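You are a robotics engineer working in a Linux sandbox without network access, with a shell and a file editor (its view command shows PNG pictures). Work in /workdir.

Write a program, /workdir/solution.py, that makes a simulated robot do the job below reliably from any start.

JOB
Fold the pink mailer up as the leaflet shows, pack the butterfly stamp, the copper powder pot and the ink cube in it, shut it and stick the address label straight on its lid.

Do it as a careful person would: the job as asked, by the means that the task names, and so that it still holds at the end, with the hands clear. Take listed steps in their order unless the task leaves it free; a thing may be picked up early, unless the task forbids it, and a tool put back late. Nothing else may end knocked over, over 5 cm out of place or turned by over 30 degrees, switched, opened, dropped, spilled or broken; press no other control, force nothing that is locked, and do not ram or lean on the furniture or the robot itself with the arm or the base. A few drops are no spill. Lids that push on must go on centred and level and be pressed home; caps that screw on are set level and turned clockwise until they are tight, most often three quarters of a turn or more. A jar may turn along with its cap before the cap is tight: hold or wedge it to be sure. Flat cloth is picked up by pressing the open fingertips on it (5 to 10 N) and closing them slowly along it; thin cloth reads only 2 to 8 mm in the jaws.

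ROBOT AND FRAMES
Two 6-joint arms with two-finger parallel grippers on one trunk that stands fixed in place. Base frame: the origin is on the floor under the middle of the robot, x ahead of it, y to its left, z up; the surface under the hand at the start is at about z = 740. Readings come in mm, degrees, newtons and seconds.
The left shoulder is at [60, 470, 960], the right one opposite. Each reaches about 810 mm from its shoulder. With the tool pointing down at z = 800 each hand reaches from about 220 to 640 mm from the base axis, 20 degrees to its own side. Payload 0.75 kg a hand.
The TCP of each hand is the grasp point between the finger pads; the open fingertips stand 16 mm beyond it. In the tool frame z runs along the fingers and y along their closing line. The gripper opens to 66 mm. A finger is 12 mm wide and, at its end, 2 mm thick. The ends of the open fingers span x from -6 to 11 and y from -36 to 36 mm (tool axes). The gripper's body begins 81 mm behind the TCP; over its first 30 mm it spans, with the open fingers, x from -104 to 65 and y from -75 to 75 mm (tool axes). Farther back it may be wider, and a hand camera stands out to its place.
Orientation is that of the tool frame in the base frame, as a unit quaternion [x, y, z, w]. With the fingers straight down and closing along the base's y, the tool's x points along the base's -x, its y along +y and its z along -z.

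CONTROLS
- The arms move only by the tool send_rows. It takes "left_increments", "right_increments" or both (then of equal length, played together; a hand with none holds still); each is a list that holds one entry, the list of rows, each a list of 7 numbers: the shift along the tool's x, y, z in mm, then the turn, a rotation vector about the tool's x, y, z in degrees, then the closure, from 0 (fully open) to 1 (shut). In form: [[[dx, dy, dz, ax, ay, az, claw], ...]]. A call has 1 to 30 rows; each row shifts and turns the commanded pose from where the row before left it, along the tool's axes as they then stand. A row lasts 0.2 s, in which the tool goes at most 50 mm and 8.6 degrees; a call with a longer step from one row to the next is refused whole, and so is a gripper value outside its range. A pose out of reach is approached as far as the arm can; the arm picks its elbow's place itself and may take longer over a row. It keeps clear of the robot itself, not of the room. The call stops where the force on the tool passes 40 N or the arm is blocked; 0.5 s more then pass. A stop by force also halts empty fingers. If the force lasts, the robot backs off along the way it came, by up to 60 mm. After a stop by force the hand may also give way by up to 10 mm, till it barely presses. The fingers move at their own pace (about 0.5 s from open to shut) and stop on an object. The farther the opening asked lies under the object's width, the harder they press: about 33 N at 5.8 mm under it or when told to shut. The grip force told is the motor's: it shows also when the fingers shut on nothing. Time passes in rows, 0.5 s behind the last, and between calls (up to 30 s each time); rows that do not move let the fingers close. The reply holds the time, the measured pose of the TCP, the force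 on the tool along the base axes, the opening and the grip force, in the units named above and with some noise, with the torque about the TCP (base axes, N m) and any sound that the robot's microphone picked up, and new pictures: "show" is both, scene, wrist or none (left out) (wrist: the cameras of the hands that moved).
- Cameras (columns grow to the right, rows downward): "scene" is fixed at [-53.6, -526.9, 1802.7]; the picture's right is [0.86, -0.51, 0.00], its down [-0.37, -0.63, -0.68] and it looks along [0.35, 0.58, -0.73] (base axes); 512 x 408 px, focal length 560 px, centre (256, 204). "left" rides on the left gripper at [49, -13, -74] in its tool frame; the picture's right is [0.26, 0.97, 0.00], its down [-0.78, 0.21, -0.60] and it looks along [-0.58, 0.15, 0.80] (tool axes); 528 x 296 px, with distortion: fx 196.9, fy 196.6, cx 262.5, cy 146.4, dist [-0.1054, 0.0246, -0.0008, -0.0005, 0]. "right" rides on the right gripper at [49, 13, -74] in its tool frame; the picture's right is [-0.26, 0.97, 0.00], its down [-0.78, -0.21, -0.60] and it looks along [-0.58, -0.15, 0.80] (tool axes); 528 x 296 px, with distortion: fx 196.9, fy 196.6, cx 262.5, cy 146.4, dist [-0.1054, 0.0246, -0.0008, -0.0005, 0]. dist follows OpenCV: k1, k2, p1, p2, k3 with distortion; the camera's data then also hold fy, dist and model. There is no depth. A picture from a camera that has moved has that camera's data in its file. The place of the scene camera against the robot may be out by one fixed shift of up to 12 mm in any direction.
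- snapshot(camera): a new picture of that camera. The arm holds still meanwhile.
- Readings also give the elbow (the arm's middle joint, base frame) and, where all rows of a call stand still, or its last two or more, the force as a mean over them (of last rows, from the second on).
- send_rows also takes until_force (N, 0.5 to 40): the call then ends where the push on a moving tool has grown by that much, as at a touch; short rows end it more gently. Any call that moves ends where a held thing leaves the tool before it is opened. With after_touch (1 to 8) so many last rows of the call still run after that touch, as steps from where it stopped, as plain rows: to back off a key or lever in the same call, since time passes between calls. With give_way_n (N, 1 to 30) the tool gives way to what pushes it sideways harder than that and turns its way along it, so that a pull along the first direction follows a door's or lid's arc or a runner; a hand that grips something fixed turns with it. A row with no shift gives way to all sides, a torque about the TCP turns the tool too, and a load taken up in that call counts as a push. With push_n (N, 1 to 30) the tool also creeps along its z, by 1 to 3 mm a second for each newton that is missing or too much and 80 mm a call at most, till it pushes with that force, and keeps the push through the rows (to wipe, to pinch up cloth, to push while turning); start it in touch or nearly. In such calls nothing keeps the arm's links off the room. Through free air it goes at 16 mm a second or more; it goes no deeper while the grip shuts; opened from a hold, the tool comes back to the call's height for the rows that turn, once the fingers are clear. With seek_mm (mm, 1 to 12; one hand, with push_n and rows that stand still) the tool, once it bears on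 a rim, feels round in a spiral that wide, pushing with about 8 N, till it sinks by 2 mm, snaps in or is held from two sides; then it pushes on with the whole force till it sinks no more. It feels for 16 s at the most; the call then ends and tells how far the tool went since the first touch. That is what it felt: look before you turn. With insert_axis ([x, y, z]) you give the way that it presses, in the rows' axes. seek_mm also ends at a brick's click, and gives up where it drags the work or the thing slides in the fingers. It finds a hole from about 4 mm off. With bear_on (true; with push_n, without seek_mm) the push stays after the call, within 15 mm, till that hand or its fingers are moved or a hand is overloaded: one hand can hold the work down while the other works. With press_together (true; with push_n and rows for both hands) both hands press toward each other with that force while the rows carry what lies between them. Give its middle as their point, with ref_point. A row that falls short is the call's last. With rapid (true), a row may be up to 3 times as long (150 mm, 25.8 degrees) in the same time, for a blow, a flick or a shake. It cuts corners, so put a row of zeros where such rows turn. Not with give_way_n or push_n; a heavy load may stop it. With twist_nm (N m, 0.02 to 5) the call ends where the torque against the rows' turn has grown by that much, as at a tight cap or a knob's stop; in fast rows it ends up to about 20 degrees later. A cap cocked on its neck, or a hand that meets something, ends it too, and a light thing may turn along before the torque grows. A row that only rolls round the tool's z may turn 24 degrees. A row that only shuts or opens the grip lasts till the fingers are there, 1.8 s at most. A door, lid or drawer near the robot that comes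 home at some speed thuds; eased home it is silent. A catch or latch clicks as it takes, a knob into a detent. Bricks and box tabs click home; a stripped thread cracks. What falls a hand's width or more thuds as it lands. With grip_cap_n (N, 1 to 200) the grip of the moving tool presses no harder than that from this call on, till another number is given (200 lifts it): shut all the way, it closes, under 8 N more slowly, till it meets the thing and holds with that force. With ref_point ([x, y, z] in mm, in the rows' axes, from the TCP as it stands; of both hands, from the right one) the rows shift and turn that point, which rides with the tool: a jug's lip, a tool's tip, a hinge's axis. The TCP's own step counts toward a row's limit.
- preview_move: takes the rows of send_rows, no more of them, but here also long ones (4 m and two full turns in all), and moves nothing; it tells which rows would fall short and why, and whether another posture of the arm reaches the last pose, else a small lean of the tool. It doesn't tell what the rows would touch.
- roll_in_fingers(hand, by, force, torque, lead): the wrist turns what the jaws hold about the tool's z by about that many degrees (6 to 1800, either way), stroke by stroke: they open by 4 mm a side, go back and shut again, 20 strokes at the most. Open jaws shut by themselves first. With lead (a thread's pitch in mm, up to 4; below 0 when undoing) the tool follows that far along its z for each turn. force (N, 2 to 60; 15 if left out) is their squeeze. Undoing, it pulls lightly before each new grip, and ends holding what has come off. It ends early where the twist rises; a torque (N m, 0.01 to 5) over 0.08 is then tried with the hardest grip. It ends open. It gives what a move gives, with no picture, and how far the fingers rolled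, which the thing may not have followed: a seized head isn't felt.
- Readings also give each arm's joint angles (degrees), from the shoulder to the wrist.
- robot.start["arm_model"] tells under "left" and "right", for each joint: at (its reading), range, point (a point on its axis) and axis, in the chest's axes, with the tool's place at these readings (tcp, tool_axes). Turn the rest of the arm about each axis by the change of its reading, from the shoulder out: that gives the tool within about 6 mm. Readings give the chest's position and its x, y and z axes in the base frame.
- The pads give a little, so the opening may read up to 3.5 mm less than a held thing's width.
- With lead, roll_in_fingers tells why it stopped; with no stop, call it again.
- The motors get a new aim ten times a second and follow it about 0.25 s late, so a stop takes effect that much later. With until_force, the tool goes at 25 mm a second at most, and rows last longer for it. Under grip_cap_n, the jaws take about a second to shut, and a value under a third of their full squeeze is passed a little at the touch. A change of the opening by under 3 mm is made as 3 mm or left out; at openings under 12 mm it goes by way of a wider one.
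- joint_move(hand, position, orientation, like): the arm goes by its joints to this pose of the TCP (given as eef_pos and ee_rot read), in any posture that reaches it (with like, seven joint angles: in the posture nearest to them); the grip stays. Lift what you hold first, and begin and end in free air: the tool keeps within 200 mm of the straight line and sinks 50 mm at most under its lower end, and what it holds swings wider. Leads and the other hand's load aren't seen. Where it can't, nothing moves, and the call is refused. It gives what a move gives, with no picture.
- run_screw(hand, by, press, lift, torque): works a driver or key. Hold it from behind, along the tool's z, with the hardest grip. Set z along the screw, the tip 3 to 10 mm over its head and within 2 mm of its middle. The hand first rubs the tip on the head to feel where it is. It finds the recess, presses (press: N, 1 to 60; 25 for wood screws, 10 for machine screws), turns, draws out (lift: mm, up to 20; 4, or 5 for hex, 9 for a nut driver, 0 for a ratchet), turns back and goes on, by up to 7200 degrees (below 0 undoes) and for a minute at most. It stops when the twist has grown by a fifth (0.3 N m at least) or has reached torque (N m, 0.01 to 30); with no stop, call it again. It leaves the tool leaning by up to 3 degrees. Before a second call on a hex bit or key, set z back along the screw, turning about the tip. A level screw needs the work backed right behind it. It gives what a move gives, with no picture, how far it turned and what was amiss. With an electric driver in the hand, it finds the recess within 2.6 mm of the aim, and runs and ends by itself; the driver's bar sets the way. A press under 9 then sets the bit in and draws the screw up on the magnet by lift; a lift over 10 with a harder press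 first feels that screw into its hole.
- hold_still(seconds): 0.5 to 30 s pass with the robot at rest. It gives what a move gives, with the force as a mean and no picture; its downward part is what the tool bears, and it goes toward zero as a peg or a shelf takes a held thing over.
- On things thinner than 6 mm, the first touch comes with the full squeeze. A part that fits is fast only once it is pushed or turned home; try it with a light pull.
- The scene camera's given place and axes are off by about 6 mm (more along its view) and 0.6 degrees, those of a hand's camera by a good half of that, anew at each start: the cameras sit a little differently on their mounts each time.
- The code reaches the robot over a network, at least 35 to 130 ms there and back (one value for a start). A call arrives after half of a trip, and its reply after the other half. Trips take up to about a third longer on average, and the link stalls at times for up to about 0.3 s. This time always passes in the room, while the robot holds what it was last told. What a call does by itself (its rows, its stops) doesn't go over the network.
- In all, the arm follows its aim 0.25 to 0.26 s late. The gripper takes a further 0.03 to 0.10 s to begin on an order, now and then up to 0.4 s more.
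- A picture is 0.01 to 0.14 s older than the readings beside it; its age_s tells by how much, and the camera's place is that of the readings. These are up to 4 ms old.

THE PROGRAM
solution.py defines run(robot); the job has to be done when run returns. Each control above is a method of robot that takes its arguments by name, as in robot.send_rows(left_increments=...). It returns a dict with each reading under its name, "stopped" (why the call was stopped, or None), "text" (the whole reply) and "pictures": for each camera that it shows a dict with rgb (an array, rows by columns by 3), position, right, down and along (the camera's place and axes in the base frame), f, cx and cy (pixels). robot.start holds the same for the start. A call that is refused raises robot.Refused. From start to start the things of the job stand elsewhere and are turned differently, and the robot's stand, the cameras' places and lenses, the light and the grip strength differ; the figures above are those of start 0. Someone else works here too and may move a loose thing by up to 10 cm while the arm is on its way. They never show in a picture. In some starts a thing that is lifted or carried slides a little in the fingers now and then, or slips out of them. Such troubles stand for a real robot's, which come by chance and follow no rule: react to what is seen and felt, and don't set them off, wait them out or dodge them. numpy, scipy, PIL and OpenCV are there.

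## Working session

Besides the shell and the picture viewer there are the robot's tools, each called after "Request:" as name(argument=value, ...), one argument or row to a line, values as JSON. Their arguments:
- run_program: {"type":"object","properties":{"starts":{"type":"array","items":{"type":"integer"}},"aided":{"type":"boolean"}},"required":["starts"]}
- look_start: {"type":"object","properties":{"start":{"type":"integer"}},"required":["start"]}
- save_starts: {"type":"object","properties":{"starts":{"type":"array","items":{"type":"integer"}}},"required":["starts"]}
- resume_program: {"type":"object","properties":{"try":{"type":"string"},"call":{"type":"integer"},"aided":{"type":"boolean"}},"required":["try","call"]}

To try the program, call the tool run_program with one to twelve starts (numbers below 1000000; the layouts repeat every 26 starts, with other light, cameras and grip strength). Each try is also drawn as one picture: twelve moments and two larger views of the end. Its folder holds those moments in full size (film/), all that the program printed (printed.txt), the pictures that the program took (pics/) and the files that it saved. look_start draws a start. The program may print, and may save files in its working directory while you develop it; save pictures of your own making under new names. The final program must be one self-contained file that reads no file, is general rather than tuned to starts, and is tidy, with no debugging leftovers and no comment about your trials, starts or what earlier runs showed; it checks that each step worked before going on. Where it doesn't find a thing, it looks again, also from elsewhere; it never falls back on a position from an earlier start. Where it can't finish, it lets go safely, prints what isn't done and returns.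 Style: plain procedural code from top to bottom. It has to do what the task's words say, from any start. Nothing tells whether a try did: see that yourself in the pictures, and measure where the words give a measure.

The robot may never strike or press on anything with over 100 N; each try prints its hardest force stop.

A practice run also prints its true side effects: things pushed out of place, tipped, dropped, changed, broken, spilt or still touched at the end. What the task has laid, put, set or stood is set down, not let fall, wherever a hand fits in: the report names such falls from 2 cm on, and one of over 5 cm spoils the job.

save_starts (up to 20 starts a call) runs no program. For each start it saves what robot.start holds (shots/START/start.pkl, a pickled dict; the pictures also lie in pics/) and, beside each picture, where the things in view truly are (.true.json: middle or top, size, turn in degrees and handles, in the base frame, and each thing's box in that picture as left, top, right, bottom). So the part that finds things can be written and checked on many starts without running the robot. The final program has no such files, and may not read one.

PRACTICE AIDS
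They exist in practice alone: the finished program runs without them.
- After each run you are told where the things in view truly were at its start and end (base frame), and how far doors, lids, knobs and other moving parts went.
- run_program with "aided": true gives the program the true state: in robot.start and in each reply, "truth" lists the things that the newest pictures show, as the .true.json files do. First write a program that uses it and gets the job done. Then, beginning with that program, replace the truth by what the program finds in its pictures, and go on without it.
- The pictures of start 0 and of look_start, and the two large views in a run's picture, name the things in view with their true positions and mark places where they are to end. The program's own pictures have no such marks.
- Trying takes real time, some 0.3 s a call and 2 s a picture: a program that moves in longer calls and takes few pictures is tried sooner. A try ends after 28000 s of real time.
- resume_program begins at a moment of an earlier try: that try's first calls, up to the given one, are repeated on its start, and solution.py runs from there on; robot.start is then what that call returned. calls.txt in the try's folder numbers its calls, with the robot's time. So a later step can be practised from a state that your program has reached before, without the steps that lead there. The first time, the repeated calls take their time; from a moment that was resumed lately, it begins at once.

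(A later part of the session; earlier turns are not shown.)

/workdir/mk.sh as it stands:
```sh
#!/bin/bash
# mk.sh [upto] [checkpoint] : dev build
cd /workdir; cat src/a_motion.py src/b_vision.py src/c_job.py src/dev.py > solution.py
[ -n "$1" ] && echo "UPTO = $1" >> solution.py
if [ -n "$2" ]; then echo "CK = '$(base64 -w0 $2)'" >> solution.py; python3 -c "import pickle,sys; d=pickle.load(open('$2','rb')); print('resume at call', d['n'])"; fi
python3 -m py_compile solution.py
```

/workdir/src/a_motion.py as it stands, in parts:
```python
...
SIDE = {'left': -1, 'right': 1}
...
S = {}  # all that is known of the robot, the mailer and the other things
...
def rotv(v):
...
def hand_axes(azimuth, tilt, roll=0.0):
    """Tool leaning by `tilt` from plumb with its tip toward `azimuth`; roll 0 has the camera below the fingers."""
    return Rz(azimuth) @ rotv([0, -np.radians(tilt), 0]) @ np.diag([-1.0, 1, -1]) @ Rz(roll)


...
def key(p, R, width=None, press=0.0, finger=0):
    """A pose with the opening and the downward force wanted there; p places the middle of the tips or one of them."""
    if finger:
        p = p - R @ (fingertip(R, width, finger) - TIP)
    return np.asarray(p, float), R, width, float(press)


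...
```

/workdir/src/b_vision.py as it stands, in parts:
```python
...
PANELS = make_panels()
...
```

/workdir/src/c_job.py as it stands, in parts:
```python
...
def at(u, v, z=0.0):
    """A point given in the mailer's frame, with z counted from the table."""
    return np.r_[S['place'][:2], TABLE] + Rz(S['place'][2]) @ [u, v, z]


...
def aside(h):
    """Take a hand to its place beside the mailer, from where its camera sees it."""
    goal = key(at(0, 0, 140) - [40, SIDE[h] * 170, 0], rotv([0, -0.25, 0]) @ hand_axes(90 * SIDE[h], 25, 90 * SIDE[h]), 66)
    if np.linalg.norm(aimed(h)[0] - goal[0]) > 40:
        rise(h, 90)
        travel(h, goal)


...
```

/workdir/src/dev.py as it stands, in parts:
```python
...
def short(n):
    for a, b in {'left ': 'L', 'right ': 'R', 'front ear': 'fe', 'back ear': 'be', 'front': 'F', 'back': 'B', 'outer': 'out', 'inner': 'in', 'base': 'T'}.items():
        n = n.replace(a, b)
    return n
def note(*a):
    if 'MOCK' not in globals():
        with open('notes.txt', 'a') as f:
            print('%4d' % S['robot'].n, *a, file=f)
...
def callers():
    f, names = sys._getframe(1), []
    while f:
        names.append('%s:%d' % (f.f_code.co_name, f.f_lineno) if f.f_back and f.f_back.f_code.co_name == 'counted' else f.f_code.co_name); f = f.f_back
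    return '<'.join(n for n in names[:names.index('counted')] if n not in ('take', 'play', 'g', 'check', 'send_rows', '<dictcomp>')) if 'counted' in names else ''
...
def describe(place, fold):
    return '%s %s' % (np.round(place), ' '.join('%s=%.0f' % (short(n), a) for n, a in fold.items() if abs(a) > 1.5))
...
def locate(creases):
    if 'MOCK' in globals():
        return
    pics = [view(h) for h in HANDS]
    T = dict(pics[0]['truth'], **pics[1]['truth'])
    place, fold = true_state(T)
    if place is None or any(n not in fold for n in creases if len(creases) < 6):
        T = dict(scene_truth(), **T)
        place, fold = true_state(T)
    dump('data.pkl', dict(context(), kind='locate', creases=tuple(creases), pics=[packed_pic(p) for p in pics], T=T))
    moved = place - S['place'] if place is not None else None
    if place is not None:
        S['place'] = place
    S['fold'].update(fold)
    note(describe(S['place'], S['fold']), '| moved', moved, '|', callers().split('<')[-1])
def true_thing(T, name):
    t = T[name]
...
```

```bash
cd /workdir && python3 - <<'E'
import re
s=open('src/c_job.py').read()
s=s.replace("""    goal = key(at(0, 0, 140) - [40, SIDE[h] * 170, 0], rotv([0, -0.25, 0]) @ hand_axes(90 * SIDE[h], 25, 90 * SIDE[h]), 66)
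""","""    goal = key(at(0, 0, 200) - [80, SIDE[h] * 150, 0], hand_axes(SIDE[h] * 50, 15), 66)
""")
open('src/c_job.py','w').write(s)
s=open('src/dev.py').read()
s=s.replace("""    note(describe(S['place'], S['fold']), '| moved', moved, '|', callers().split('<')[-1])
""","""    note(describe(S['place'], fold), '| moved', moved, '| unknown', ' '.join(short(n) for n in PANELS if n not in fold and 'wing' not in n and n != 'tuck'), '|', callers().split('<')[-1])
""")
open('src/dev.py','w').write(s)
E
./mk.sh 11; for s in 16 7; do timeout 200 python3 dev/mock.py $s | tail -8 & done; wait; cat runs/060_start5/notes.txt | head -80
```

```text
16 MOVE stamp L(285,-89|17) R(285,-89|15) B(285,-35|15) F(400,5|16) F(400,5|16) Rear(400,5|16) Lear(400,5|21) Lside(400,5|13) Rside(400,5|14) tray(400,5|20) calls 373 t 949
 7 
   !! step 2 (turn the blank) took 4 tries L(280,-10|15) R(280,-10|15) B(280,-10|38) F(395,-5|14) F(395,-5|14) Rear(395,-5|15) Lear(395,-5|15) Lside(395,-5|15) Rside(395,-5|16) tray(395,-5|15) calls 387 t 1018
   0 == 0 find the things
  35 gauge [ 0.4 -2.2 -0.1]
  39 == 1 clear a space for folding
  39 == 2 turn the blank
  43 [389.  15. -90.]  | moved [ 0.  0. -0.] | turn_blank:981
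  43 == 3 fold the left back ear
  50 [383.   3. -90.]  | moved [-1.6  2.8  0. ] | fold_back_ear:1033
  63 [385.   3. -90.] Lbe=91 | moved [ 2.  -0.  -0.9] | fold_back_ear:1042
  63 == 4 lift the left inner wall
  69 [385.   4. -91.] Lbe=91 | moved [ 0.  1. -0.] | lift_inner_wall:1050
  78 [386.   2. -91.] Lbe=91 Lin=25 | moved [ 1.  -2.  -0.7] | lift_inner_wall:1053
  78 == 5 fold the right back ear
  85 [387.   1. -91.] Lbe=91 Lin=25 | moved [ 1. -1.  0.] | fold_back_ear:1033
  98 [388.   1. -91.] Lbe=91 Lin=25 Rbe=91 | moved [ 1.  -0.   0.4] | fold_back_ear:1042
  98 == 6 lift the right inner wall
 104 [388.   1. -91.] Lbe=91 Lin=25 Rbe=91 | moved [0. 0. 0.] | lift_inner_wall:1050
 113 [388.   2. -90.] Lbe=91 Lin=25 Rbe=91 Rin=25 | moved [0.  1.  0.7] | lift_inner_wall:1053
 113 == 7 lift the front wall
 122 [367.  31. -90.] Lbe=91 Lin=25 Rbe=91 Rin=25 | moved [ 2.4 -4.1  0. ] | start_front_wall:1070
 134 [396.  19. -90.] T=17 B=35 Lbe=90 Lin=25 Rbe=91 Rin=25 | moved [ 1.2 -1.2 -0.2] | start_front_wall:1077
 151 [403.  16. -88.] F=40 B=34 Lbe=87 Lin=25 Rbe=90 Rin=25 | moved [ 7.2 -3.   2.4] | start_front_wall:1087
 151 == 8 fold the front wall
 157 [403.  16. -88.] F=40 B=34 Lbe=87 Lin=25 Rbe=90 Rin=25 | moved [0. 0. 0.] | fold_front_wall:1097
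 168 [403.  16. -88.] F=86 B=34 Lfe=-29 Lbe=87 Lin=25 Rfe=-29 Rbe=90 Rin=25 | moved [0.  0.  0.2] | fold_front_wall:1104
 168 == 9 fold the right front ear
 177 [403.  16. -88.] F=82 B=34 Lfe=-29 Lbe=87 Lin=25 Rfe=-29 Rbe=90 Rin=25 | moved [0. 0. 0.] | fold_front_ear:1114
 188 [402.  17. -88.] F=77 B=34 Lfe=-29 Lbe=87 Lin=25 Rfe=89 Rbe=90 Rin=25 | moved [-1.   1.  -0.2] | fold_front_ear:1121
 188 == 10 fold the left front ear
 196 [402.  17. -88.] F=77 B=34 Lfe=-29 Lbe=87 Lin=25 Rfe=89 Rbe=90 Rin=25 | moved [0.  0.  0.2] | fold_front_ear:1114
 206 [401.  16. -88.] F=79 B=34 Lfe=86 Lbe=87 Lin=25 Rfe=89 Rbe=90 Rin=25 | moved [-1. -1.  0.] | fold_front_ear:1121
 206 == 11 set the front wall upright
 214 [401.  16. -88.] F=79 B=34 Lfe=86 Lbe=87 Lin=25 Rfe=89 Rbe=90 Rin=25 | moved [0. 0. 0.] | right_front_wall:1130
 221 [401.  16. -88.] F=87 B=34 Lfe=86 Lbe=87 Lin=25 Rfe=89 Rbe=90 Rin=25 | moved [ 0.   0.  -0.2] | right_front_wall:1135
 221 == 12 roll the left side wall
 231 [393.  -2. -88.] F=87 B=34 Lfe=86 Lbe=87 Lin=25 Rfe=89 Rbe=90 Rin=25 | moved [-1.6  2.8  0.3] | roll_side:1160
 240 [391.  -4. -86.] F=87 B=81 Lfe=86 Lbe=87 Lin=25 Rfe=89 Rbe=93 Rin=25 | moved [-2.  -2.   1.5] | roll_side:1167
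 248 [391.  -4. -86.] F=87 B=82 Lfe=86 Lbe=87 Lout=34 Lin=26 Rfe=89 Rbe=92 Rin=25 | moved [0. 0. 0.] | roll_side:1170
 273 [397.  -0. -90.] F=87 B=92 Lfe=86 Lbe=87 Lout=90 Ltop=90 Lin=69 Rfe=88 Rbe=87 Rin=25 | moved [ 6.  4. -4.] | roll_side:1196
 276 [397.  -0. -90.] F=87 B=78 Lfe=86 Lbe=87 Lout=90 Ltop=90 Lin=69 Rfe=88 Rbe=91 Rin=25 | moved [0. 0. 0.] | roll_side:1167
 283 TEXT ['stops so far: 1, the hardest at 40 N', 'stopped in row 12 (left hand): the force on the tool passed its limit at 40 N (the readings are from after the stop); the commanded pose is now the measured o
 284 TEXT ['stops so far: 1, the hardest at 40 N']
 285 TEXT ['stops so far: 1, the hardest at 40 N']
 286 TEXT ['stops so far: 1, the hardest at 40 N']
 287 TEXT ['stops so far: 1, the hardest at 40 N']
 288 TEXT ['stops so far: 1, the hardest at 40 N']
 289 TEXT ['stops so far: 1, the hardest at 40 N']
 290 TEXT ['stops so far: 1, the hardest at 40 N']
 291 TEXT ['stops so far: 1, the hardest at 40 N']
 293 [395.  14. -90.] F=87 B=95 Lfe=86 Lbe=91 Lout=42 Ltop=31 Lin=67 Rfe=89 Rbe=91 Rin=25 | moved [-2.  14.   0.4] | 
 294 TEXT ['stops so far: 1, the hardest at 40 N']
 295 TEXT ['stops so far: 1, the hardest at 40 N']
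 296 TEXT ['stops so far: 1, the hardest at 40 N']
 297 TEXT ['stops so far: 1, the hardest at 40 N']
 298 TEXT ['stops so far: 1, the hardest at 40 N']
 299 TEXT ['stops so far: 1, the hardest at 40 N']
 300 TEXT ['stops so far: 1, the hardest at 40 N']
 301 TEXT ['stops so far: 1, the hardest at 40 N']
 303 [391.  -0. -89.] F=87 B=95 Lfe=86 Lbe=91 Lout=42 Ltop=31 Lin=67 Rfe=89 Rbe=91 Rin=25 | moved [-3.6  4.8  0.3] | roll_side:1160
 304 TEXT ['stops so far: 1, the hardest at 40 N']
 305 TEXT ['stops so far: 1, the hardest at 40 N']
 306 TEXT ['stops so far: 1, the hardest at 40 N']
 307 TEXT ['stops so far: 1, the hardest at 40 N']
 308 TEXT ['stops so far: 1, the hardest at 40 N']
 309 TEXT ['stops so far: 1, the hardest at 40 N']
 310 TEXT ['stops so far: 1, the hardest at 40 N']
 311 TEXT ['stops so far: 1, the hardest at 40 N']
 313 [392.   1. -90.] T=11 F=84 B=48 Lfe=86 Lbe=91 Lout=42 Ltop=31 Lin=67 Rfe=89 Rbe=90 Rout=2 Rin=25 | moved [ 1.1  1.  -0.7] | roll_side:1167
 314 TEXT ['stops so far: 1, the hardest at 40 N']
 315 TEXT ['stops so far: 1, the hardest at 40 N']
 316 TEXT ['stops so far: 1, the hardest at 40 N']
 317 TEXT ['stops so far: 1, the hardest at 40 N']
 318 TEXT ['stops so far: 1, the hardest at 40 N']
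 319 TEXT ['stops so far: 1, the hardest at 40 N']
 320 TEXT ['stops so far: 1, the hardest at 40 N']
 321 TEXT ['stops so far: 1, the hardest at 40 N']
 322 TEXT ['stops so far: 1, the hardest at 40 N']
 323 TEXT ['stops so far: 1, the hardest at 40 N']
 324 TEXT ['stops so far: 1, the hardest at 40 N']
 325 TEXT ['stops so far: 1, the hardest at 40 N']
 326 TEXT ['stops so far: 1, the hardest at 40 N']
```

Request:
run_program(
  starts=[16,7,0,14],
  aided=true,
)

```text
start 16: the program ran to its end; ended at 362 s after 175 calls; force stops 3, the hardest at 41 N; side effects: none; picture: runs/061_start16/film.png
truly, at the start (base frame, mm): pink mailer middle [285.0, -89.0, 741.0], turned -92.0 degrees; butterfly stamp middle [455.0, 141.0, 752.0], turned -155.0 degrees; pink mailer inside top [289.0, -89.0, 743.0], turned -92.0 degrees; copper powder pot middle [325.0, 283.0, 758.0], turned 96.0 degrees; ink cube middle [526.0, 238.0, 750.0], turned 178.0 degrees; address label middle [413.0, -360.0, 815.0], turned -123.0 degrees; pink mailer back wall middle [363.0, -92.0, 741.0], turned to -0.0 degrees (shut 90.0, open 0.0); pink mailer right back ear middle [359.0, -199.0, 741.0], turned to 0.0 degrees (shut 90.0, open 0.0); pink mailer right outer wall middle [282.0, -204.0, 741.0], turned to -0.0 degrees (shut 90.0, open 0.0); pink mailer lid middle [440.0, -94.0, 741.0], turned to -0.0 degrees (shut 90.0, open 0.0); pink mailer right wall top middle [281.0, -234.0, 741.0], turned to -0.0 degrees (shut 90.0, open 0.0); pink mailer right lid wing middle [437.0, -190.0, 741.0], turned to 0.0 degrees (shut 90.0, open 0.0); pink mailer front wall middle [208.0, -87.0, 741.0], turned to 0.0 degrees (shut 90.0, open 0.0); pink mailer left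 inner wall middle [291.0, 84.0, 741.0], turned to 0.0 degrees (shut 90.0, open 0.0); pink mailer left back ear middle [365.0, 16.0, 741.0], turned to 0.0 degrees (shut 90.0, open 0.0); pink mailer right front ear middle [205.0, -194.0, 741.0], turned to -0.0 degrees (shut 90.0, open 0.0)
truly, at the end (base frame, mm): pink mailer middle [292.0, -90.0, 741.0], turned -94.0 degrees; butterfly stamp middle [561.0, 152.0, 752.0], turned -120.0 degrees; pink mailer inside top [296.0, -90.0, 743.0], turned -94.0 degrees; copper powder pot middle [325.0, 283.0, 758.0], turned 96.0 degrees; ink cube middle [526.0, 238.0, 750.0], turned 178.0 degrees; address label middle [413.0, -360.0, 815.0], turned -123.0 degrees; pink mailer right front ear middle [208.0, -192.0, 742.0], turned to 0.0 degrees (shut 90.0, open 0.0); pink mailer right wall top middle [282.0, -234.0, 742.0], turned to -0.0 degrees (shut 90.0, open 0.0); pink mailer right inner wall middle [280.0, -263.0, 742.0], turned to -0.0 degrees (shut 90.0, open 0.0); pink mailer right outer wall middle [284.0, -204.0, 742.0], turned to 0.0 degrees (shut 90.0, open 0.0); pink mailer right back ear middle [363.0, -179.0, 764.0], turned to 91.3 degrees (shut 90.0, open 0.0); pink mailer left front ear middle [223.0, 22.0, 742.0], turned to 0.0 degrees (shut 90.0, open 0.0); pink mailer left inner wall middle [303.0, 82.0, 751.0], turned to 21.0 degrees (shut 90.0, open 0.0); pink mailer front wall middle [214.0, -84.0, 742.0], turned to 0.0 degrees (shut 90.0, open 0.0); pink mailer left wall top middle [302.0, 55.0, 742.0], turned to 0.7 degrees (shut 90.0, open 0.0); pink mailer left outer wall middle [300.0, 25.0, 742.0], turned to 0.0 degrees (shut 90.0, open 0.0)
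truly, parts that move: pink mailer back wall turns from 90 (shut) to 0 (open) degrees: -0 at the start, -0 to 0.1 on the way, -0 at the end; pink mailer right back ear turns from 90 (shut) to 0 (open) degrees: 0 at the start, 0 to 172 on the way, 91.3 at the end; pink mailer right outer wall turns from 90 (shut) to 0 (open) degrees: -0 at the start, -0 to -0 on the way, 0 at the end; pink mailer lid turns from 90 (shut) to 0 (open) degrees: -0 at the start, -0 to -0 on the way, 0 at the end; pink mailer right wall top turns from 90 (shut) to 0 (open) degrees: -0 at the start, -0 to -0 on the way, -0 at the end; pink mailer right lid wing turns from 90 (shut) to 0 (open) degrees: 0 at the start, 0 to 0 on the way, 0 at the end; pink mailer front wall turns from 90 (shut) to 0 (open) degrees: 0 at the start, 0 to 0 on the way, 0 at the end; pink mailer left inner wall turns from 90 (shut) to 0 (open) degrees: 0 at the start, 0 to 44.6 on the way, 21 at the end
left [-1.8 -0.5  0.2  4.9  1.7 -0.6] [-1.9 -2.9  3. ] [-0.1 -0.3  0. ]
right [ 0.  -0.8  0.5  1.1  0.1  1.9] [ 0.8  2.2 -0.4] [-0.8 -0.1  0. ]
calibrated on 12 of 12 chi 0.51
Trouble while trying to lift the right inner wall: stopped in row 12 (right hand): the force on the tool passed its limit at 41 N (the readings are from after the stop); the commanded pose is now the measured one
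Trouble while trying to lift the right inner wall: stopped in row 12 (right hand): the force on the tool passed its limit at 40 N (the readings are from after the stop); the commanded pose is now the measured one
Trouble while trying to lift the right inner wall: stopped in row 11 (right hand): the force on the tool passed its limit at 40 N (the readings are from after the stop); the commanded pose is now the measured one
FAILED step 6 could not lift the right inner wall at call 175: [289. -93. -94.] Lbe=91 Lin=21 Rbe=91

start 7: the program ran to its end; ended at 383 s after 152 calls; force stops 0; side effects: none; picture: runs/061_start7/film.png
truly, at the start (base frame, mm): pink mailer middle [360.0, 17.0, 741.0], turned 120.0 degrees; butterfly stamp middle [434.0, 386.0, 752.0], turned -65.0 degrees; pink mailer inside top [356.0, 15.0, 743.0], turned 120.0 degrees; copper powder pot middle [304.0, 289.0, 758.0], turned 84.0 degrees; ink cube middle [406.0, 283.0, 750.0], turned 16.0 degrees; address label middle [497.0, -285.0, 815.0], turned -89.0 degrees; pink mailer back wall middle [292.0, -22.0, 741.0], turned to -0.0 degrees (shut 90.0, open 0.0); pink mailer lid middle [225.0, -60.0, 741.0], turned to -0.0 degrees (shut 90.0, open 0.0); pink mailer right back ear middle [240.0, 72.0, 741.0], turned to 0.0 degrees (shut 90.0, open 0.0); pink mailer left back ear middle [346.0, -115.0, 741.0], turned to 0.0 degrees (shut 90.0, open 0.0); pink mailer left lid wing middle [272.0, -144.0, 741.0], turned to 0.0 degrees (shut 90.0, open 0.0); pink mailer right outer wall middle [303.0, 117.0, 741.0], turned to -0.0 degrees (shut 90.0, open 0.0); pink mailer left outer wall middle [416.0, -83.0, 741.0], turned to -0.0 degrees (shut 90.0, open 0.0);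 pink mailer tuck flap middle [162.0, -96.0, 741.0], turned to -0.0 degrees (shut 90.0, open 0.0); pink mailer front wall middle [427.0, 55.0, 741.0], turned to 0.0 degrees (shut 90.0, open 0.0); pink mailer right wall top middle [288.0, 143.0, 741.0], turned to 0.0 degrees (shut 90.0, open 0.0)
truly, at the end (base frame, mm): pink mailer middle [301.0, 22.0, 742.0], turned -93.0 degrees; butterfly stamp middle [434.0, 386.0, 752.0], turned -65.0 degrees; pink mailer inside top [305.0, 22.0, 743.0], turned -93.0 degrees; copper powder pot middle [304.0, 289.0, 758.0], turned 84.0 degrees; ink cube middle [406.0, 283.0, 750.0], turned 16.0 degrees; address label middle [497.0, -285.0, 815.0], turned -89.0 degrees; pink mailer right back ear middle [371.0, -89.0, 742.0], turned to 0.3 degrees (shut 90.0, open 0.0); pink mailer left back ear middle [384.0, 125.0, 742.0], turned to 0.2 degrees (shut 90.0, open 0.0); pink mailer left outer wall middle [308.0, 137.0, 742.0], turned to 0.1 degrees (shut 90.0, open 0.0); pink mailer right outer wall middle [294.0, -93.0, 742.0], turned to 0.0 degrees (shut 90.0, open 0.0); pink mailer back wall middle [379.0, 18.0, 742.0], turned to -0.0 degrees (shut 90.0, open 0.0); pink mailer left wall top middle [310.0, 167.0, 742.0], turned to -0.0 degrees (shut 90.0, open 0.0); pink mailer right wall top middle [292.0, -122.0, 742.0], turned to 0.0 degrees (shut 90.0, open 0.0); pink mailer right lid wing middle [450.0, -83.0, 742.0], turned to 0.1 degrees (shut 90.0, open 0.0); pink mailer left inner wall middle [311.0, 196.0, 742.0], turned to -0.0 degrees (shut 90.0, open 0.0); pink mailer left lid wing middle [461.0, 109.0, 742.0], turned to 0.1 degrees (shut 90.0, open 0.0)
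truly, parts that move: pink mailer back wall turns from 90 (shut) to 0 (open) degrees: -0 at the start, -0 to -0 on the way, -0 at the end; pink mailer lid turns from 90 (shut) to 0 (open) degrees: -0 at the start, -0 to 0.1 on the way, 0 at the end; pink mailer right back ear turns from 90 (shut) to 0 (open) degrees: 0 at the start, 0 to 0.3 on the way, 0.3 at the end; pink mailer left back ear turns from 90 (shut) to 0 (open) degrees: 0 at the start, 0 to 0.2 on the way, 0.2 at the end; pink mailer left lid wing turns from 90 (shut) to 0 (open) degrees: 0 at the start, 0 to 0.1 on the way, 0.1 at the end; pink mailer right outer wall turns from 90 (shut) to 0 (open) degrees: -0 at the start, -0 to 0.1 on the way, 0 at the end; pink mailer left outer wall turns from 90 (shut) to 0 (open) degrees: -0 at the start, -0 to 0.3 on the way, 0.1 at the end; pink mailer tuck flap turns from 90 (shut) to 0 (open) degrees: -0 at the start, -0 to -0 on the way, 0 at the end
left [ 0.1  0.4 -0.1 -1.   0.7 -2. ] [-1.2 -0.1 -1.6] [-0.2 -0.   0. ]
right [ 0.1  0.5 -0.6 -0.9  1.8  2.5] [-3.7 -3.3  0.3] [ 0.4 -0.1  0. ]
calibrated on 12 of 12 chi 0.42
FAILED step 2 could not turn the blank at call 152: [298.  18. -90.]

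start 0: the program ran to its end; ended at 507 s after 246 calls; force stops 0; side effects: kit box is still touched; picture: runs/061_start0/film.png
truly, at the start (base frame, mm): pink mailer middle [328.0, 163.0, 741.0], turned -86.0 degrees; butterfly stamp middle [546.0, 392.0, 752.0], turned 32.0 degrees; pink mailer inside top [332.0, 163.0, 743.0], turned -86.0 degrees; copper powder pot middle [277.0, 418.0, 758.0], turned -10.0 degrees; ink cube middle [353.0, 412.0, 750.0], turned 131.0 degrees; address label middle [466.0, -140.0, 815.0], turned -53.0 degrees; pink mailer left inner wall middle [316.0, 336.0, 741.0], turned to -0.0 degrees (shut 90.0, open 0.0); pink mailer left wall top middle [318.0, 307.0, 741.0], turned to -0.0 degrees (shut 90.0, open 0.0); pink mailer left back ear middle [397.0, 275.0, 741.0], turned to 0.0 degrees (shut 90.0, open 0.0); pink mailer left outer wall middle [320.0, 278.0, 741.0], turned to -0.0 degrees (shut 90.0, open 0.0); pink mailer right inner wall middle [340.0, -11.0, 741.0], turned to -0.0 degrees (shut 90.0, open 0.0); pink mailer right wall top middle [338.0, 18.0, 741.0], turned to -0.0 degrees (shut 90.0, open 0.0); pink mailer right front ear middle [259.0, 51.0, 741.0], turned to -0.0 degrees (shut 90.0, open 0.0); pink mailer right outer wall middle [336.0, 48.0, 741.0], turned to -0.0 degrees (shut 90.0, open 0.0); pink mailer left lid wing middle [476.0, 270.0, 741.0], turned to 0.0 degrees (shut 90.0, open 0.0); pink mailer left front ear middle [244.0, 265.0, 741.0], turned to -0.0 degrees (shut 90.0, open 0.0)
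truly, at the end (base frame, mm): pink mailer middle [382.0, 128.0, 741.0], turned -86.0 degrees; butterfly stamp middle [546.0, 392.0, 752.0], turned 32.0 degrees; pink mailer inside top [386.0, 129.0, 743.0], turned -86.0 degrees; copper powder pot middle [277.0, 418.0, 758.0], turned -10.0 degrees; ink cube middle [353.0, 412.0, 750.0], turned 131.0 degrees; address label middle [466.0, -140.0, 815.0], turned -53.0 degrees; pink mailer back wall middle [457.0, 133.0, 755.0], turned to 30.6 degrees (shut 90.0, open 0.0); pink mailer front wall middle [305.0, 123.0, 742.0], turned to 0.0 degrees (shut 90.0, open 0.0); pink mailer left outer wall middle [375.0, 243.0, 742.0], turned to 0.3 degrees (shut 90.0, open 0.0); pink mailer right back ear middle [449.0, 48.0, 773.0], turned to 90.7 degrees (shut 90.0, open 0.0); pink mailer left front ear middle [299.0, 231.0, 742.0], turned to 0.1 degrees (shut 90.0, open 0.0); pink mailer left wall top middle [373.0, 273.0, 742.0], turned to 0.4 degrees (shut 90.0, open 0.0); pink mailer right outer wall middle [390.0, 14.0, 742.0], turned to 0.0 degrees (shut 90.0, open 0.0); pink mailer lid middle [516.0, 137.0, 802.0], turned to 12.0 degrees (shut 90.0, open 0.0); pink mailer right front ear middle [313.0, 17.0, 742.0], turned to 0.0 degrees (shut 90.0, open 0.0); pink mailer left inner wall middle [371.0, 300.0, 751.0], turned to 21.1 degrees (shut 90.0, open 0.0)
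truly, parts that move: pink mailer left inner wall turns from 90 (shut) to 0 (open) degrees: -0 at the start, -0 to 48.9 on the way, 21.1 at the end; pink mailer left wall top turns from 90 (shut) to 0 (open) degrees: -0 at the start, -0 to 10.4 on the way, 0.4 at the end; pink mailer left back ear turns from 90 (shut) to 0 (open) degrees: 0 at the start, 0 to 172 on the way, 90.1 at the end; pink mailer left outer wall turns from 90 (shut) to 0 (open) degrees: -0 at the start, -0 to 0.6 on the way, 0.3 at the end; pink mailer right inner wall turns from 90 (shut) to 0 (open) degrees: -0 at the start, -0.2 to 47.2 on the way, 20.8 at the end; pink mailer right wall top turns from 90 (shut) to 0 (open) degrees: -0 at the start, -0.1 to 0.4 on the way, 0.1 at the end; pink mailer right front ear turns from 90 (shut) to 0 (open) degrees: -0 at the start, -0 to -0 on the way, 0 at the end; pink mailer right outer wall turns from 90 (shut) to 0 (open) degrees: -0 at the start, -0.1 to 0.2 on the way, 0 at the end
left [-0.7 -0.1  0.2  0.8  0.1 -7.7] [-2.4  2.3  4.4] [ 0.1 -0.2  0.1]
right [-1.2 -0.3 -0.2  4.2  0.4 -0.9] [-1.4 -1.  -3.6] [ 0.1 -0.2 -0. ]
calibrated on 12 of 12 chi 1.36
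FAILED step 7 could not lift the front wall at call 246: [383. 131. -86.] B=31 lid=12 Lbe=90 Lin=21 Rbe=91 Rin=21

start 14: the program ran to its end; ended at 510 s after 236 calls; force stops 3, the hardest at 40 N; side effects: none; picture: runs/061_start14/film.png
truly, at the start (base frame, mm): pink mailer middle [333.0, -14.0, 741.0], turned -76.0 degrees; butterfly stamp middle [352.0, 253.0, 752.0], turned 50.0 degrees; pink mailer inside top [337.0, -13.0, 743.0], turned -76.0 degrees; copper powder pot middle [432.0, 247.0, 758.0], turned -67.0 degrees; ink cube middle [522.0, 238.0, 750.0], turned -45.0 degrees; address label middle [514.0, -321.0, 815.0], turned -128.0 degrees; pink mailer right outer wall middle [360.0, -126.0, 741.0], turned to -0.0 degrees (shut 90.0, open 0.0); pink mailer right wall top middle [367.0, -155.0, 741.0], turned to -0.0 degrees (shut 90.0, open 0.0); pink mailer right front ear middle [284.0, -136.0, 741.0], turned to -0.0 degrees (shut 90.0, open 0.0); pink mailer right back ear middle [433.0, -100.0, 741.0], turned to 0.0 degrees (shut 90.0, open 0.0); pink mailer right inner wall middle [374.0, -183.0, 741.0], turned to -0.0 degrees (shut 90.0, open 0.0); pink mailer front wall middle [258.0, -32.0, 741.0], turned to 0.0 degrees (shut 90.0, open 0.0); pink mailer back wall middle [409.0, 4.0, 741.0], turned to -0.0 degrees (shut 90.0, open 0.0); pink mailer right lid wing middle [507.0, -71.0, 741.0], turned to 0.0 degrees (shut 90.0, open 0.0); pink mailer lid middle [483.0, 22.0, 741.0], turned to -0.0 degrees (shut 90.0, open 0.0); pink mailer left outer wall middle [306.0, 98.0, 741.0], turned to -0.0 degrees (shut 90.0, open 0.0)
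truly, at the end (base frame, mm): pink mailer middle [390.0, -7.0, 741.0], turned -87.0 degrees; butterfly stamp middle [352.0, 253.0, 752.0], turned 50.0 degrees; pink mailer inside top [394.0, -7.0, 743.0], turned -87.0 degrees; copper powder pot middle [432.0, 247.0, 758.0], turned -67.0 degrees; ink cube middle [522.0, 238.0, 750.0], turned -45.0 degrees; address label middle [514.0, -321.0, 815.0], turned -128.0 degrees; pink mailer right front ear middle [327.0, -118.0, 759.0], turned to 0.0 degrees (shut 90.0, open 0.0); pink mailer left front ear middle [315.0, 96.0, 759.0], turned to 0.0 degrees (shut 90.0, open 0.0); pink mailer left inner wall middle [380.0, 164.0, 753.0], turned to 25.7 degrees (shut 90.0, open 0.0); pink mailer right inner wall middle [399.0, -178.0, 754.0], turned to 25.7 degrees (shut 90.0, open 0.0); pink mailer left wall top middle [381.0, 137.0, 742.0], turned to -0.0 degrees (shut 90.0, open 0.0); pink mailer left outer wall middle [383.0, 107.0, 742.0], turned to 0.5 degrees (shut 90.0, open 0.0); pink mailer right wall top middle [398.0, -152.0, 742.0], turned to 0.7 degrees (shut 90.0, open 0.0); pink mailer right outer wall middle [396.0, -122.0, 742.0], turned to 0.5 degrees (shut 90.0, open 0.0); pink mailer left back ear middle [450.0, 81.0, 772.0], turned to 91.1 degrees (shut 90.0, open 0.0); pink mailer front wall middle [320.0, -11.0, 760.0], turned to 45.6 degrees (shut 90.0, open 0.0)
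truly, parts that move: pink mailer right outer wall turns from 90 (shut) to 0 (open) degrees: -0 at the start, -0.1 to 0.7 on the way, 0.5 at the end; pink mailer right wall top turns from 90 (shut) to 0 (open) degrees: -0 at the start, -0 to 2.6 on the way, 0.7 at the end; pink mailer right front ear turns from 90 (shut) to 0 (open) degrees: -0 at the start, -0 to -0 on the way, 0 at the end; pink mailer right back ear turns from 90 (shut) to 0 (open) degrees: 0 at the start, 0 to 172 on the way, 91.1 at the end; pink mailer right inner wall turns from 90 (shut) to 0 (open) degrees: -0 at the start, -0 to 56.9 on the way, 25.7 at the end; pink mailer front wall turns from 90 (shut) to 0 (open) degrees: 0 at the start, 0 to 93.7 on the way, 45.6 at the end; pink mailer back wall turns from 90 (shut) to 0 (open) degrees: -0 at the start, -0 to 65.2 on the way, 24.5 at the end; pink mailer right lid wing turns from 90 (shut) to 0 (open) degrees: 0 at the start, 0 to 0 on the way, 0 at the end
left [-0.1  0.1 -0.  -1.1  0.8 -2.7] [2.6 0.  1.6] [-0.1 -0.2  0. ]
right [-1.6 -0.2  0.1  5.   0.1  5.3] [-0.3  2.6 -2.4] [-0.2  0.2  0. ]
calibrated on 11 of 12 chi 0.58
step 2 (turn the blank) took 4 tries
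Trouble while trying to fold the front wall: stopped in row 6 (left hand): the force on the tool passed its limit at 40 N (the readings are from after the stop); the commanded pose is now the measured one
Trouble while trying to fold the front wall: stopped in row 6 (left hand): the force on the tool passed its limit at 40 N (the readings are from after the stop); the commanded pose is now the measured one
Trouble while trying to fold the front wall: stopped in row 6 (left hand): the force on the tool passed its limit at 40 N (the readings are from after the stop); the commanded pose is now the measured one
FAILED step 8 could not fold the front wall at call 236: [390.  -3. -87.] F=46 B=24 lid=4 tuck=4 Lbe=91 Lin=26 Rbe=91 Rin=26
```

```bash
cd /workdir; for s in 16 7 0 14; do echo "--- $s"; cat runs/061_start$s/notes.txt | cut -c1-170; ls -l --time-style=full-iso runs/061_start$s/film.png | cut -c30-80; done
```

```text
--- 16
   0 == 0 find the things
  36 gauge [-3.1 -2.7  0.1]
  40 == 1 clear a space for folding
  43 spot butterfly stamp (array([451.4, 138.7, 764. ]), np.float64(-154.8751258763157)) tilt 0 moved [0. 0. 0.] in box [-235.2  162.7   24. ] -63.21123149875838
  57 spot butterfly stamp (array([557.4, 149.9, 764. ]), np.float64(-119.8751258763157)) tilt 0 moved [-1.9 -0.1  0. ] in box [-249.5  268.3   24. ] -28.211231498758366
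  57 == 2 turn the blank
  62 [282. -92. -92.]  | moved [ 0.  0. -0.] | unknown B lid Rbe | turn_blank:981
  62 == 3 fold the left back ear
  67 [284. -91. -92.]  | moved [2. 1. 0.] | unknown Lfe Lout Ltop Lin | fold_back_ear:1033
  78 [286. -91. -93.] Lbe=91 | moved [ 2.   0.  -1.5] | unknown Lfe Lout Ltop Lin | fold_back_ear:1042
  78 == 4 lift the left inner wall
  86 [286. -91. -93.] Lbe=91 | moved [ 0.  0. -0.] | unknown lid Ltop Lin | lift_inner_wall:1050
  96 [286. -93. -94.] Lbe=91 | moved [ 0.  -2.  -0.7] | unknown lid Ltop Lin | lift_inner_wall:1053
  96 == 5 fold the right back ear
 104 [289. -95. -94.] Lbe=91 Lin=21 | moved [-1.1  0.3  0. ] | unknown Rfe Rout Rtop Rin | fold_back_ear:1033
 117 [289. -93. -94.] Lbe=91 Rbe=91 Lin=21 | moved [-0.  2.  0.] | unknown Rfe Rout Rtop Rin | fold_back_ear:1042
 117 == 6 lift the right inner wall
 125 [289. -93. -94.] Lbe=91 Lin=21 Rbe=91 | moved [ 0.  0. -0.] | unknown lid Rtop Rin | lift_inner_wall:1050
 130 TEXT ['stopped in row 12 (right hand): the force on the tool passed its limit at 41 N (the readings are from after the stop); the commanded pose is now the measured 
 137 [289. -93. -94.] Lin=21 Rbe=91 Lbe=91 | moved [0. 0. 0.] | unknown F B lid | 
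 144 [289. -93. -94.] Lbe=91 Lin=21 Rbe=91 | moved [ 0.  0. -0.] | unknown lid Rtop Rin | lift_inner_wall:1050
 149 TEXT ['stopped in row 12 (right hand): the force on the tool passed its limit at 40 N (the readings are from after the stop); the commanded pose is now the measured 
 156 [289. -93. -94.] Lin=21 Rbe=91 | moved [0. 0. 0.] | unknown B lid Lbe | 
 163 [289. -93. -94.] Lbe=91 Lin=21 Rbe=91 | moved [ 0.  0. -0.] | unknown lid Rtop Rin | lift_inner_wall:1050
 168 TEXT ['stopped in row 11 (right hand): the force on the tool passed its limit at 40 N (the readings are from after the stop); the commanded pose is now the measured 
 175 [289. -93. -94.] Rbe=91 Lin=21 | moved [0. 0. 0.] | unknown B lid Lbe | 
129 1970-01-01 00:00:00.000000000 +0000 runs/061_st
--- 7
   0 == 0 find the things
  35 gauge [-3.3 -0.6 -0.1]
  39 == 1 clear a space for folding
  39 == 2 turn the blank
  43 [357.  16. 119.]  | moved [0.  0.  0.1] | unknown F Lfe Lout Ltop Lin | turn_blank:981
  58 [353.  45. 151.]  | moved [ 39.1   3.6 -28.9] | unknown F Lfe Lbe Lout Ltop Lin | turn_blank:981
  74 [346.  63. 179.]  | moved [ 43.   18.5 -31.2] | unknown Lfe Lbe Lout Ltop Lin | turn_blank:981
  88 [ 343.   69. -153.]  | moved [  40.6   30.6 -392.1] | unknown Lbe Lout Ltop Lin | turn_blank:981
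 103 [ 323.   65. -122.]  | moved [ 27.8  37.2 -29.5] | unknown B lid Lbe Lin | turn_blank:981
 119 [ 301.   34. -101.]  | moved [ 10.8  18.6 -11.1] | unknown B lid Lbe | turn_blank:981
 132 [299.  25. -96.]  | moved [ 3.7  9.6 -6. ] | unknown B lid Lbe | turn_blank:981
 146 [298.  22. -94.]  | moved [ 2.7  6.6 -4.1] | unknown B lid Lbe | turn_blank:981
715 1970-01-01 00:00:00.000000000 +0000 runs/061_st
--- 0
   0 == 0 find the things
  36 gauge [ 1.   3.4 -0. ]
  40 == 1 clear a space for folding
  40 == 2 turn the blank
  44 [329. 166. -86.]  | moved [ 0.  0. -0.] | unknown B lid Rbe | turn_blank:981
  60 [331. 127. -89.]  | moved [ 5.9 12.4  0.7] | unknown B lid Rbe | turn_blank:981
  60 == 3 fold the left back ear
  68 [324. 114. -89.]  | moved [-1.1 -0.6  0. ] | unknown Lfe Lout Ltop Lin | fold_back_ear:1033
  80 [325. 115. -89.] Lbe=92 | moved [1. 1. 0.] | unknown Lfe Lout Ltop Lin | fold_back_ear:1042
  80 == 4 lift the left inner wall
  87 [326. 117. -90.] Lbe=92 | moved [ 1.   2.  -0.2] | unknown lid Ltop Lin | lift_inner_wall:1050
  98 [326. 116. -89.] Lbe=92 | moved [-0.  -1.   0.2] | unknown lid Ltop Lin | lift_inner_wall:1053
  98 == 5 fold the right back ear
 105 [326. 116. -89.] Lbe=92 Lin=21 | moved [0. 0. 0.] | unknown Rfe Rout Rtop Rin | fold_back_ear:1033
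 118 [327. 117. -88.] Lbe=92 Rbe=91 Lin=21 | moved [1.  1.  1.1] | unknown Rfe Rout Rtop Rin | fold_back_ear:1042
 118 == 6 lift the right inner wall
 124 [327. 117. -88.] Lbe=92 Lin=21 Rbe=91 | moved [ 0.  0. -0.] | unknown lid Rtop Rin | lift_inner_wall:1050
 136 [328. 120. -87.] Lbe=92 Lin=21 Rbe=91 | moved [1.  3.  1.1] | unknown lid Rtop Rin | lift_inner_wall:1053
 136 == 7 lift the front wall
 145 [329. 118. -87.] Lin=21 Rin=21 Lbe=92 | moved [ 1. -2.  0.] | unknown B lid Rbe | start_front_wall:1070
 156 [371. 129. -89.] Lbe=95 B=17 lid=27 Lin=21 tuck=5 T=39 | moved [-18.5   4.2  -1.7] | unknown F Rbe Rout Rtop Rin | start_front_wall:1077
 173 [367. 126. -89.] B=6 Lbe=90 Rbe=91 lid=10 Lin=21 | moved [-4.5 -2.8 -0.1] | unknown Rtop Rin | start_front_wall:1087
 182 [332. 124. -87.] Lin=21 Rin=21 Lbe=90 | moved [ 6.9 -0.6  1.8] | unknown B lid Rbe | start_front_wall:1070
 192 [375. 129. -89.] Lbe=93 B=23 lid=20 Lin=21 Rbe=91 T=33 | moved [-15.4   4.2  -1.7] | unknown F Rfe Rout Rtop Rin | start_front_wall:1077
 212 [384. 130. -86.] B=22 Lbe=92 Rbe=91 lid=12 Lin=21 | moved [9.3 1.2 2.8] | unknown Rtop Rin | start_front_wall:1087
 216 [384. 130. -86.] Lin=21 Lbe=92 B=22 Rin=21 | moved [ 0.  0. -0.] | unknown lid Rbe Rout Rtop | start_front_wall:1070
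 227 [382. 132. -86.] Lbe=90 B=31 lid=12 Lin=21 Rbe=91 T=22 | moved [-7.8  2.2 -0.4] | unknown Rfe Rout Rtop Rin | start_front_wall:1077
 246 [383. 131. -86.] B=31 Rbe=91 lid=12 Lin=21 | moved [ 0.7 -0.8 -0.1] | unknown Lbe Rtop Rin | start_front_wall:1087
401 1970-01-01 00:00:00.000000000 +0000 runs/061_st
--- 14
   0 == 0 find the things
  35 gauge [0.2 3.7 0. ]
  39 == 1 clear a space for folding
  39 == 2 turn the blank
  43 [333. -10. -76.]  | moved [0. 0. 0.] | unknown B lid Rbe | turn_blank:981
  55 [333.  -7. -83.]  | moved [ 1.4 -8.7  7. ] | unknown B lid Rbe | turn_blank:981
  67 [334.  -6. -85.]  | moved [ 1.4 -5.1  5.1] | unknown B lid Rbe | turn_blank:981
  81 [331.  -4. -87.]  | moved [ 1.2 -4.3  2.9] | unknown B lid Rbe | turn_blank:981
  81 == 3 fold the left back ear
  88 [331.  -4. -87.]  | moved [0. 0. 0.] | unknown Lfe Lout Ltop Lin | fold_back_ear:1033
 100 [332.  -5. -88.] Lbe=91 | moved [ 1.  -1.  -0.7] | unknown Lfe Lout Ltop Lin | fold_back_ear:1042
 100 == 4 lift the left inner wall
 108 [333.  -5. -88.] Lbe=91 | moved [1. 0. 0.] | unknown lid Ltop Lin | lift_inner_wall:1050
 120 [333.  -7. -88.] Lbe=91 | moved [ 0. -2.  0.] | unknown lid Ltop Lin | lift_inner_wall:1053
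 120 == 5 fold the right back ear
 129 [332.  -6. -88.] Lbe=91 Lin=26 | moved [-1.  1.  0.] | unknown Rfe Rtop Rin | fold_back_ear:1033
 142 [333.  -5. -87.] Lbe=91 Rbe=91 Lin=26 | moved [1.  1.  0.7] | unknown Rfe Rtop Rin | fold_back_ear:1042
 142 == 6 lift the right inner wall
 150 [333.  -5. -87.] Lbe=91 Lin=26 Rbe=91 | moved [0. 0. 0.] | unknown Rtop Rin | lift_inner_wall:1050
 161 [333.  -3. -87.] Lbe=91 Lin=26 Rbe=91 | moved [-0.  2.  0.] | unknown Rtop Rin | lift_inner_wall:1053
 161 == 7 lift the front wall
 171 [333.  -4. -87.] Lin=26 Rin=26 Lbe=91 | moved [ 0. -1.  0.] | unknown B lid Rbe | start_front_wall:1070
 184 [382.  -2. -89.] Lbe=94 Lout=3 B=26 lid=16 Lin=26 tuck=4 Rbe=91 T=28 | moved [-12.8   2.6  -1.5] | unknown F Rout Rtop Rin | start_front_wall:1077
 201 [384.  -3. -87.] B=24 F=46 Lbe=91 Rbe=91 lid=4 Lin=26 | moved [ 2.  -0.8  1.9] | unknown Rtop Rin | start_front_wall:1087
 201 == 8 fold the front wall
 208 TEXT ['stopped in row 6 (left hand): the force on the tool passed its limit at 40 N (the readings are from after the stop); the commanded pose is now the measured on
 214 [387.  -5. -87.] Lin=26 Rin=26 Lbe=91 F=46 | moved [ 3. -2. -0.] | unknown B lid Rbe | 
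 220 TEXT ['stopped in row 6 (left hand): the force on the tool passed its limit at 40 N (the readings are from after the stop); the commanded pose is now the measured on
 226 [388.  -4. -87.] Lin=26 Rin=26 Lbe=91 F=46 | moved [1. 1. 0.] | unknown B lid Rbe | 
 230 TEXT ['stopped in row 6 (left hand): the force on the tool passed its limit at 40 N (the readings are from after the stop); the commanded pose is now the measured on
 236 [390.  -3. -87.] Lin=26 Rin=26 Lbe=91 F=46 | moved [2. 1. 0.] | unknown B lid Rbe | 
223 1970-01-01 00:00:00.000000000 +0000 runs/061_st
```

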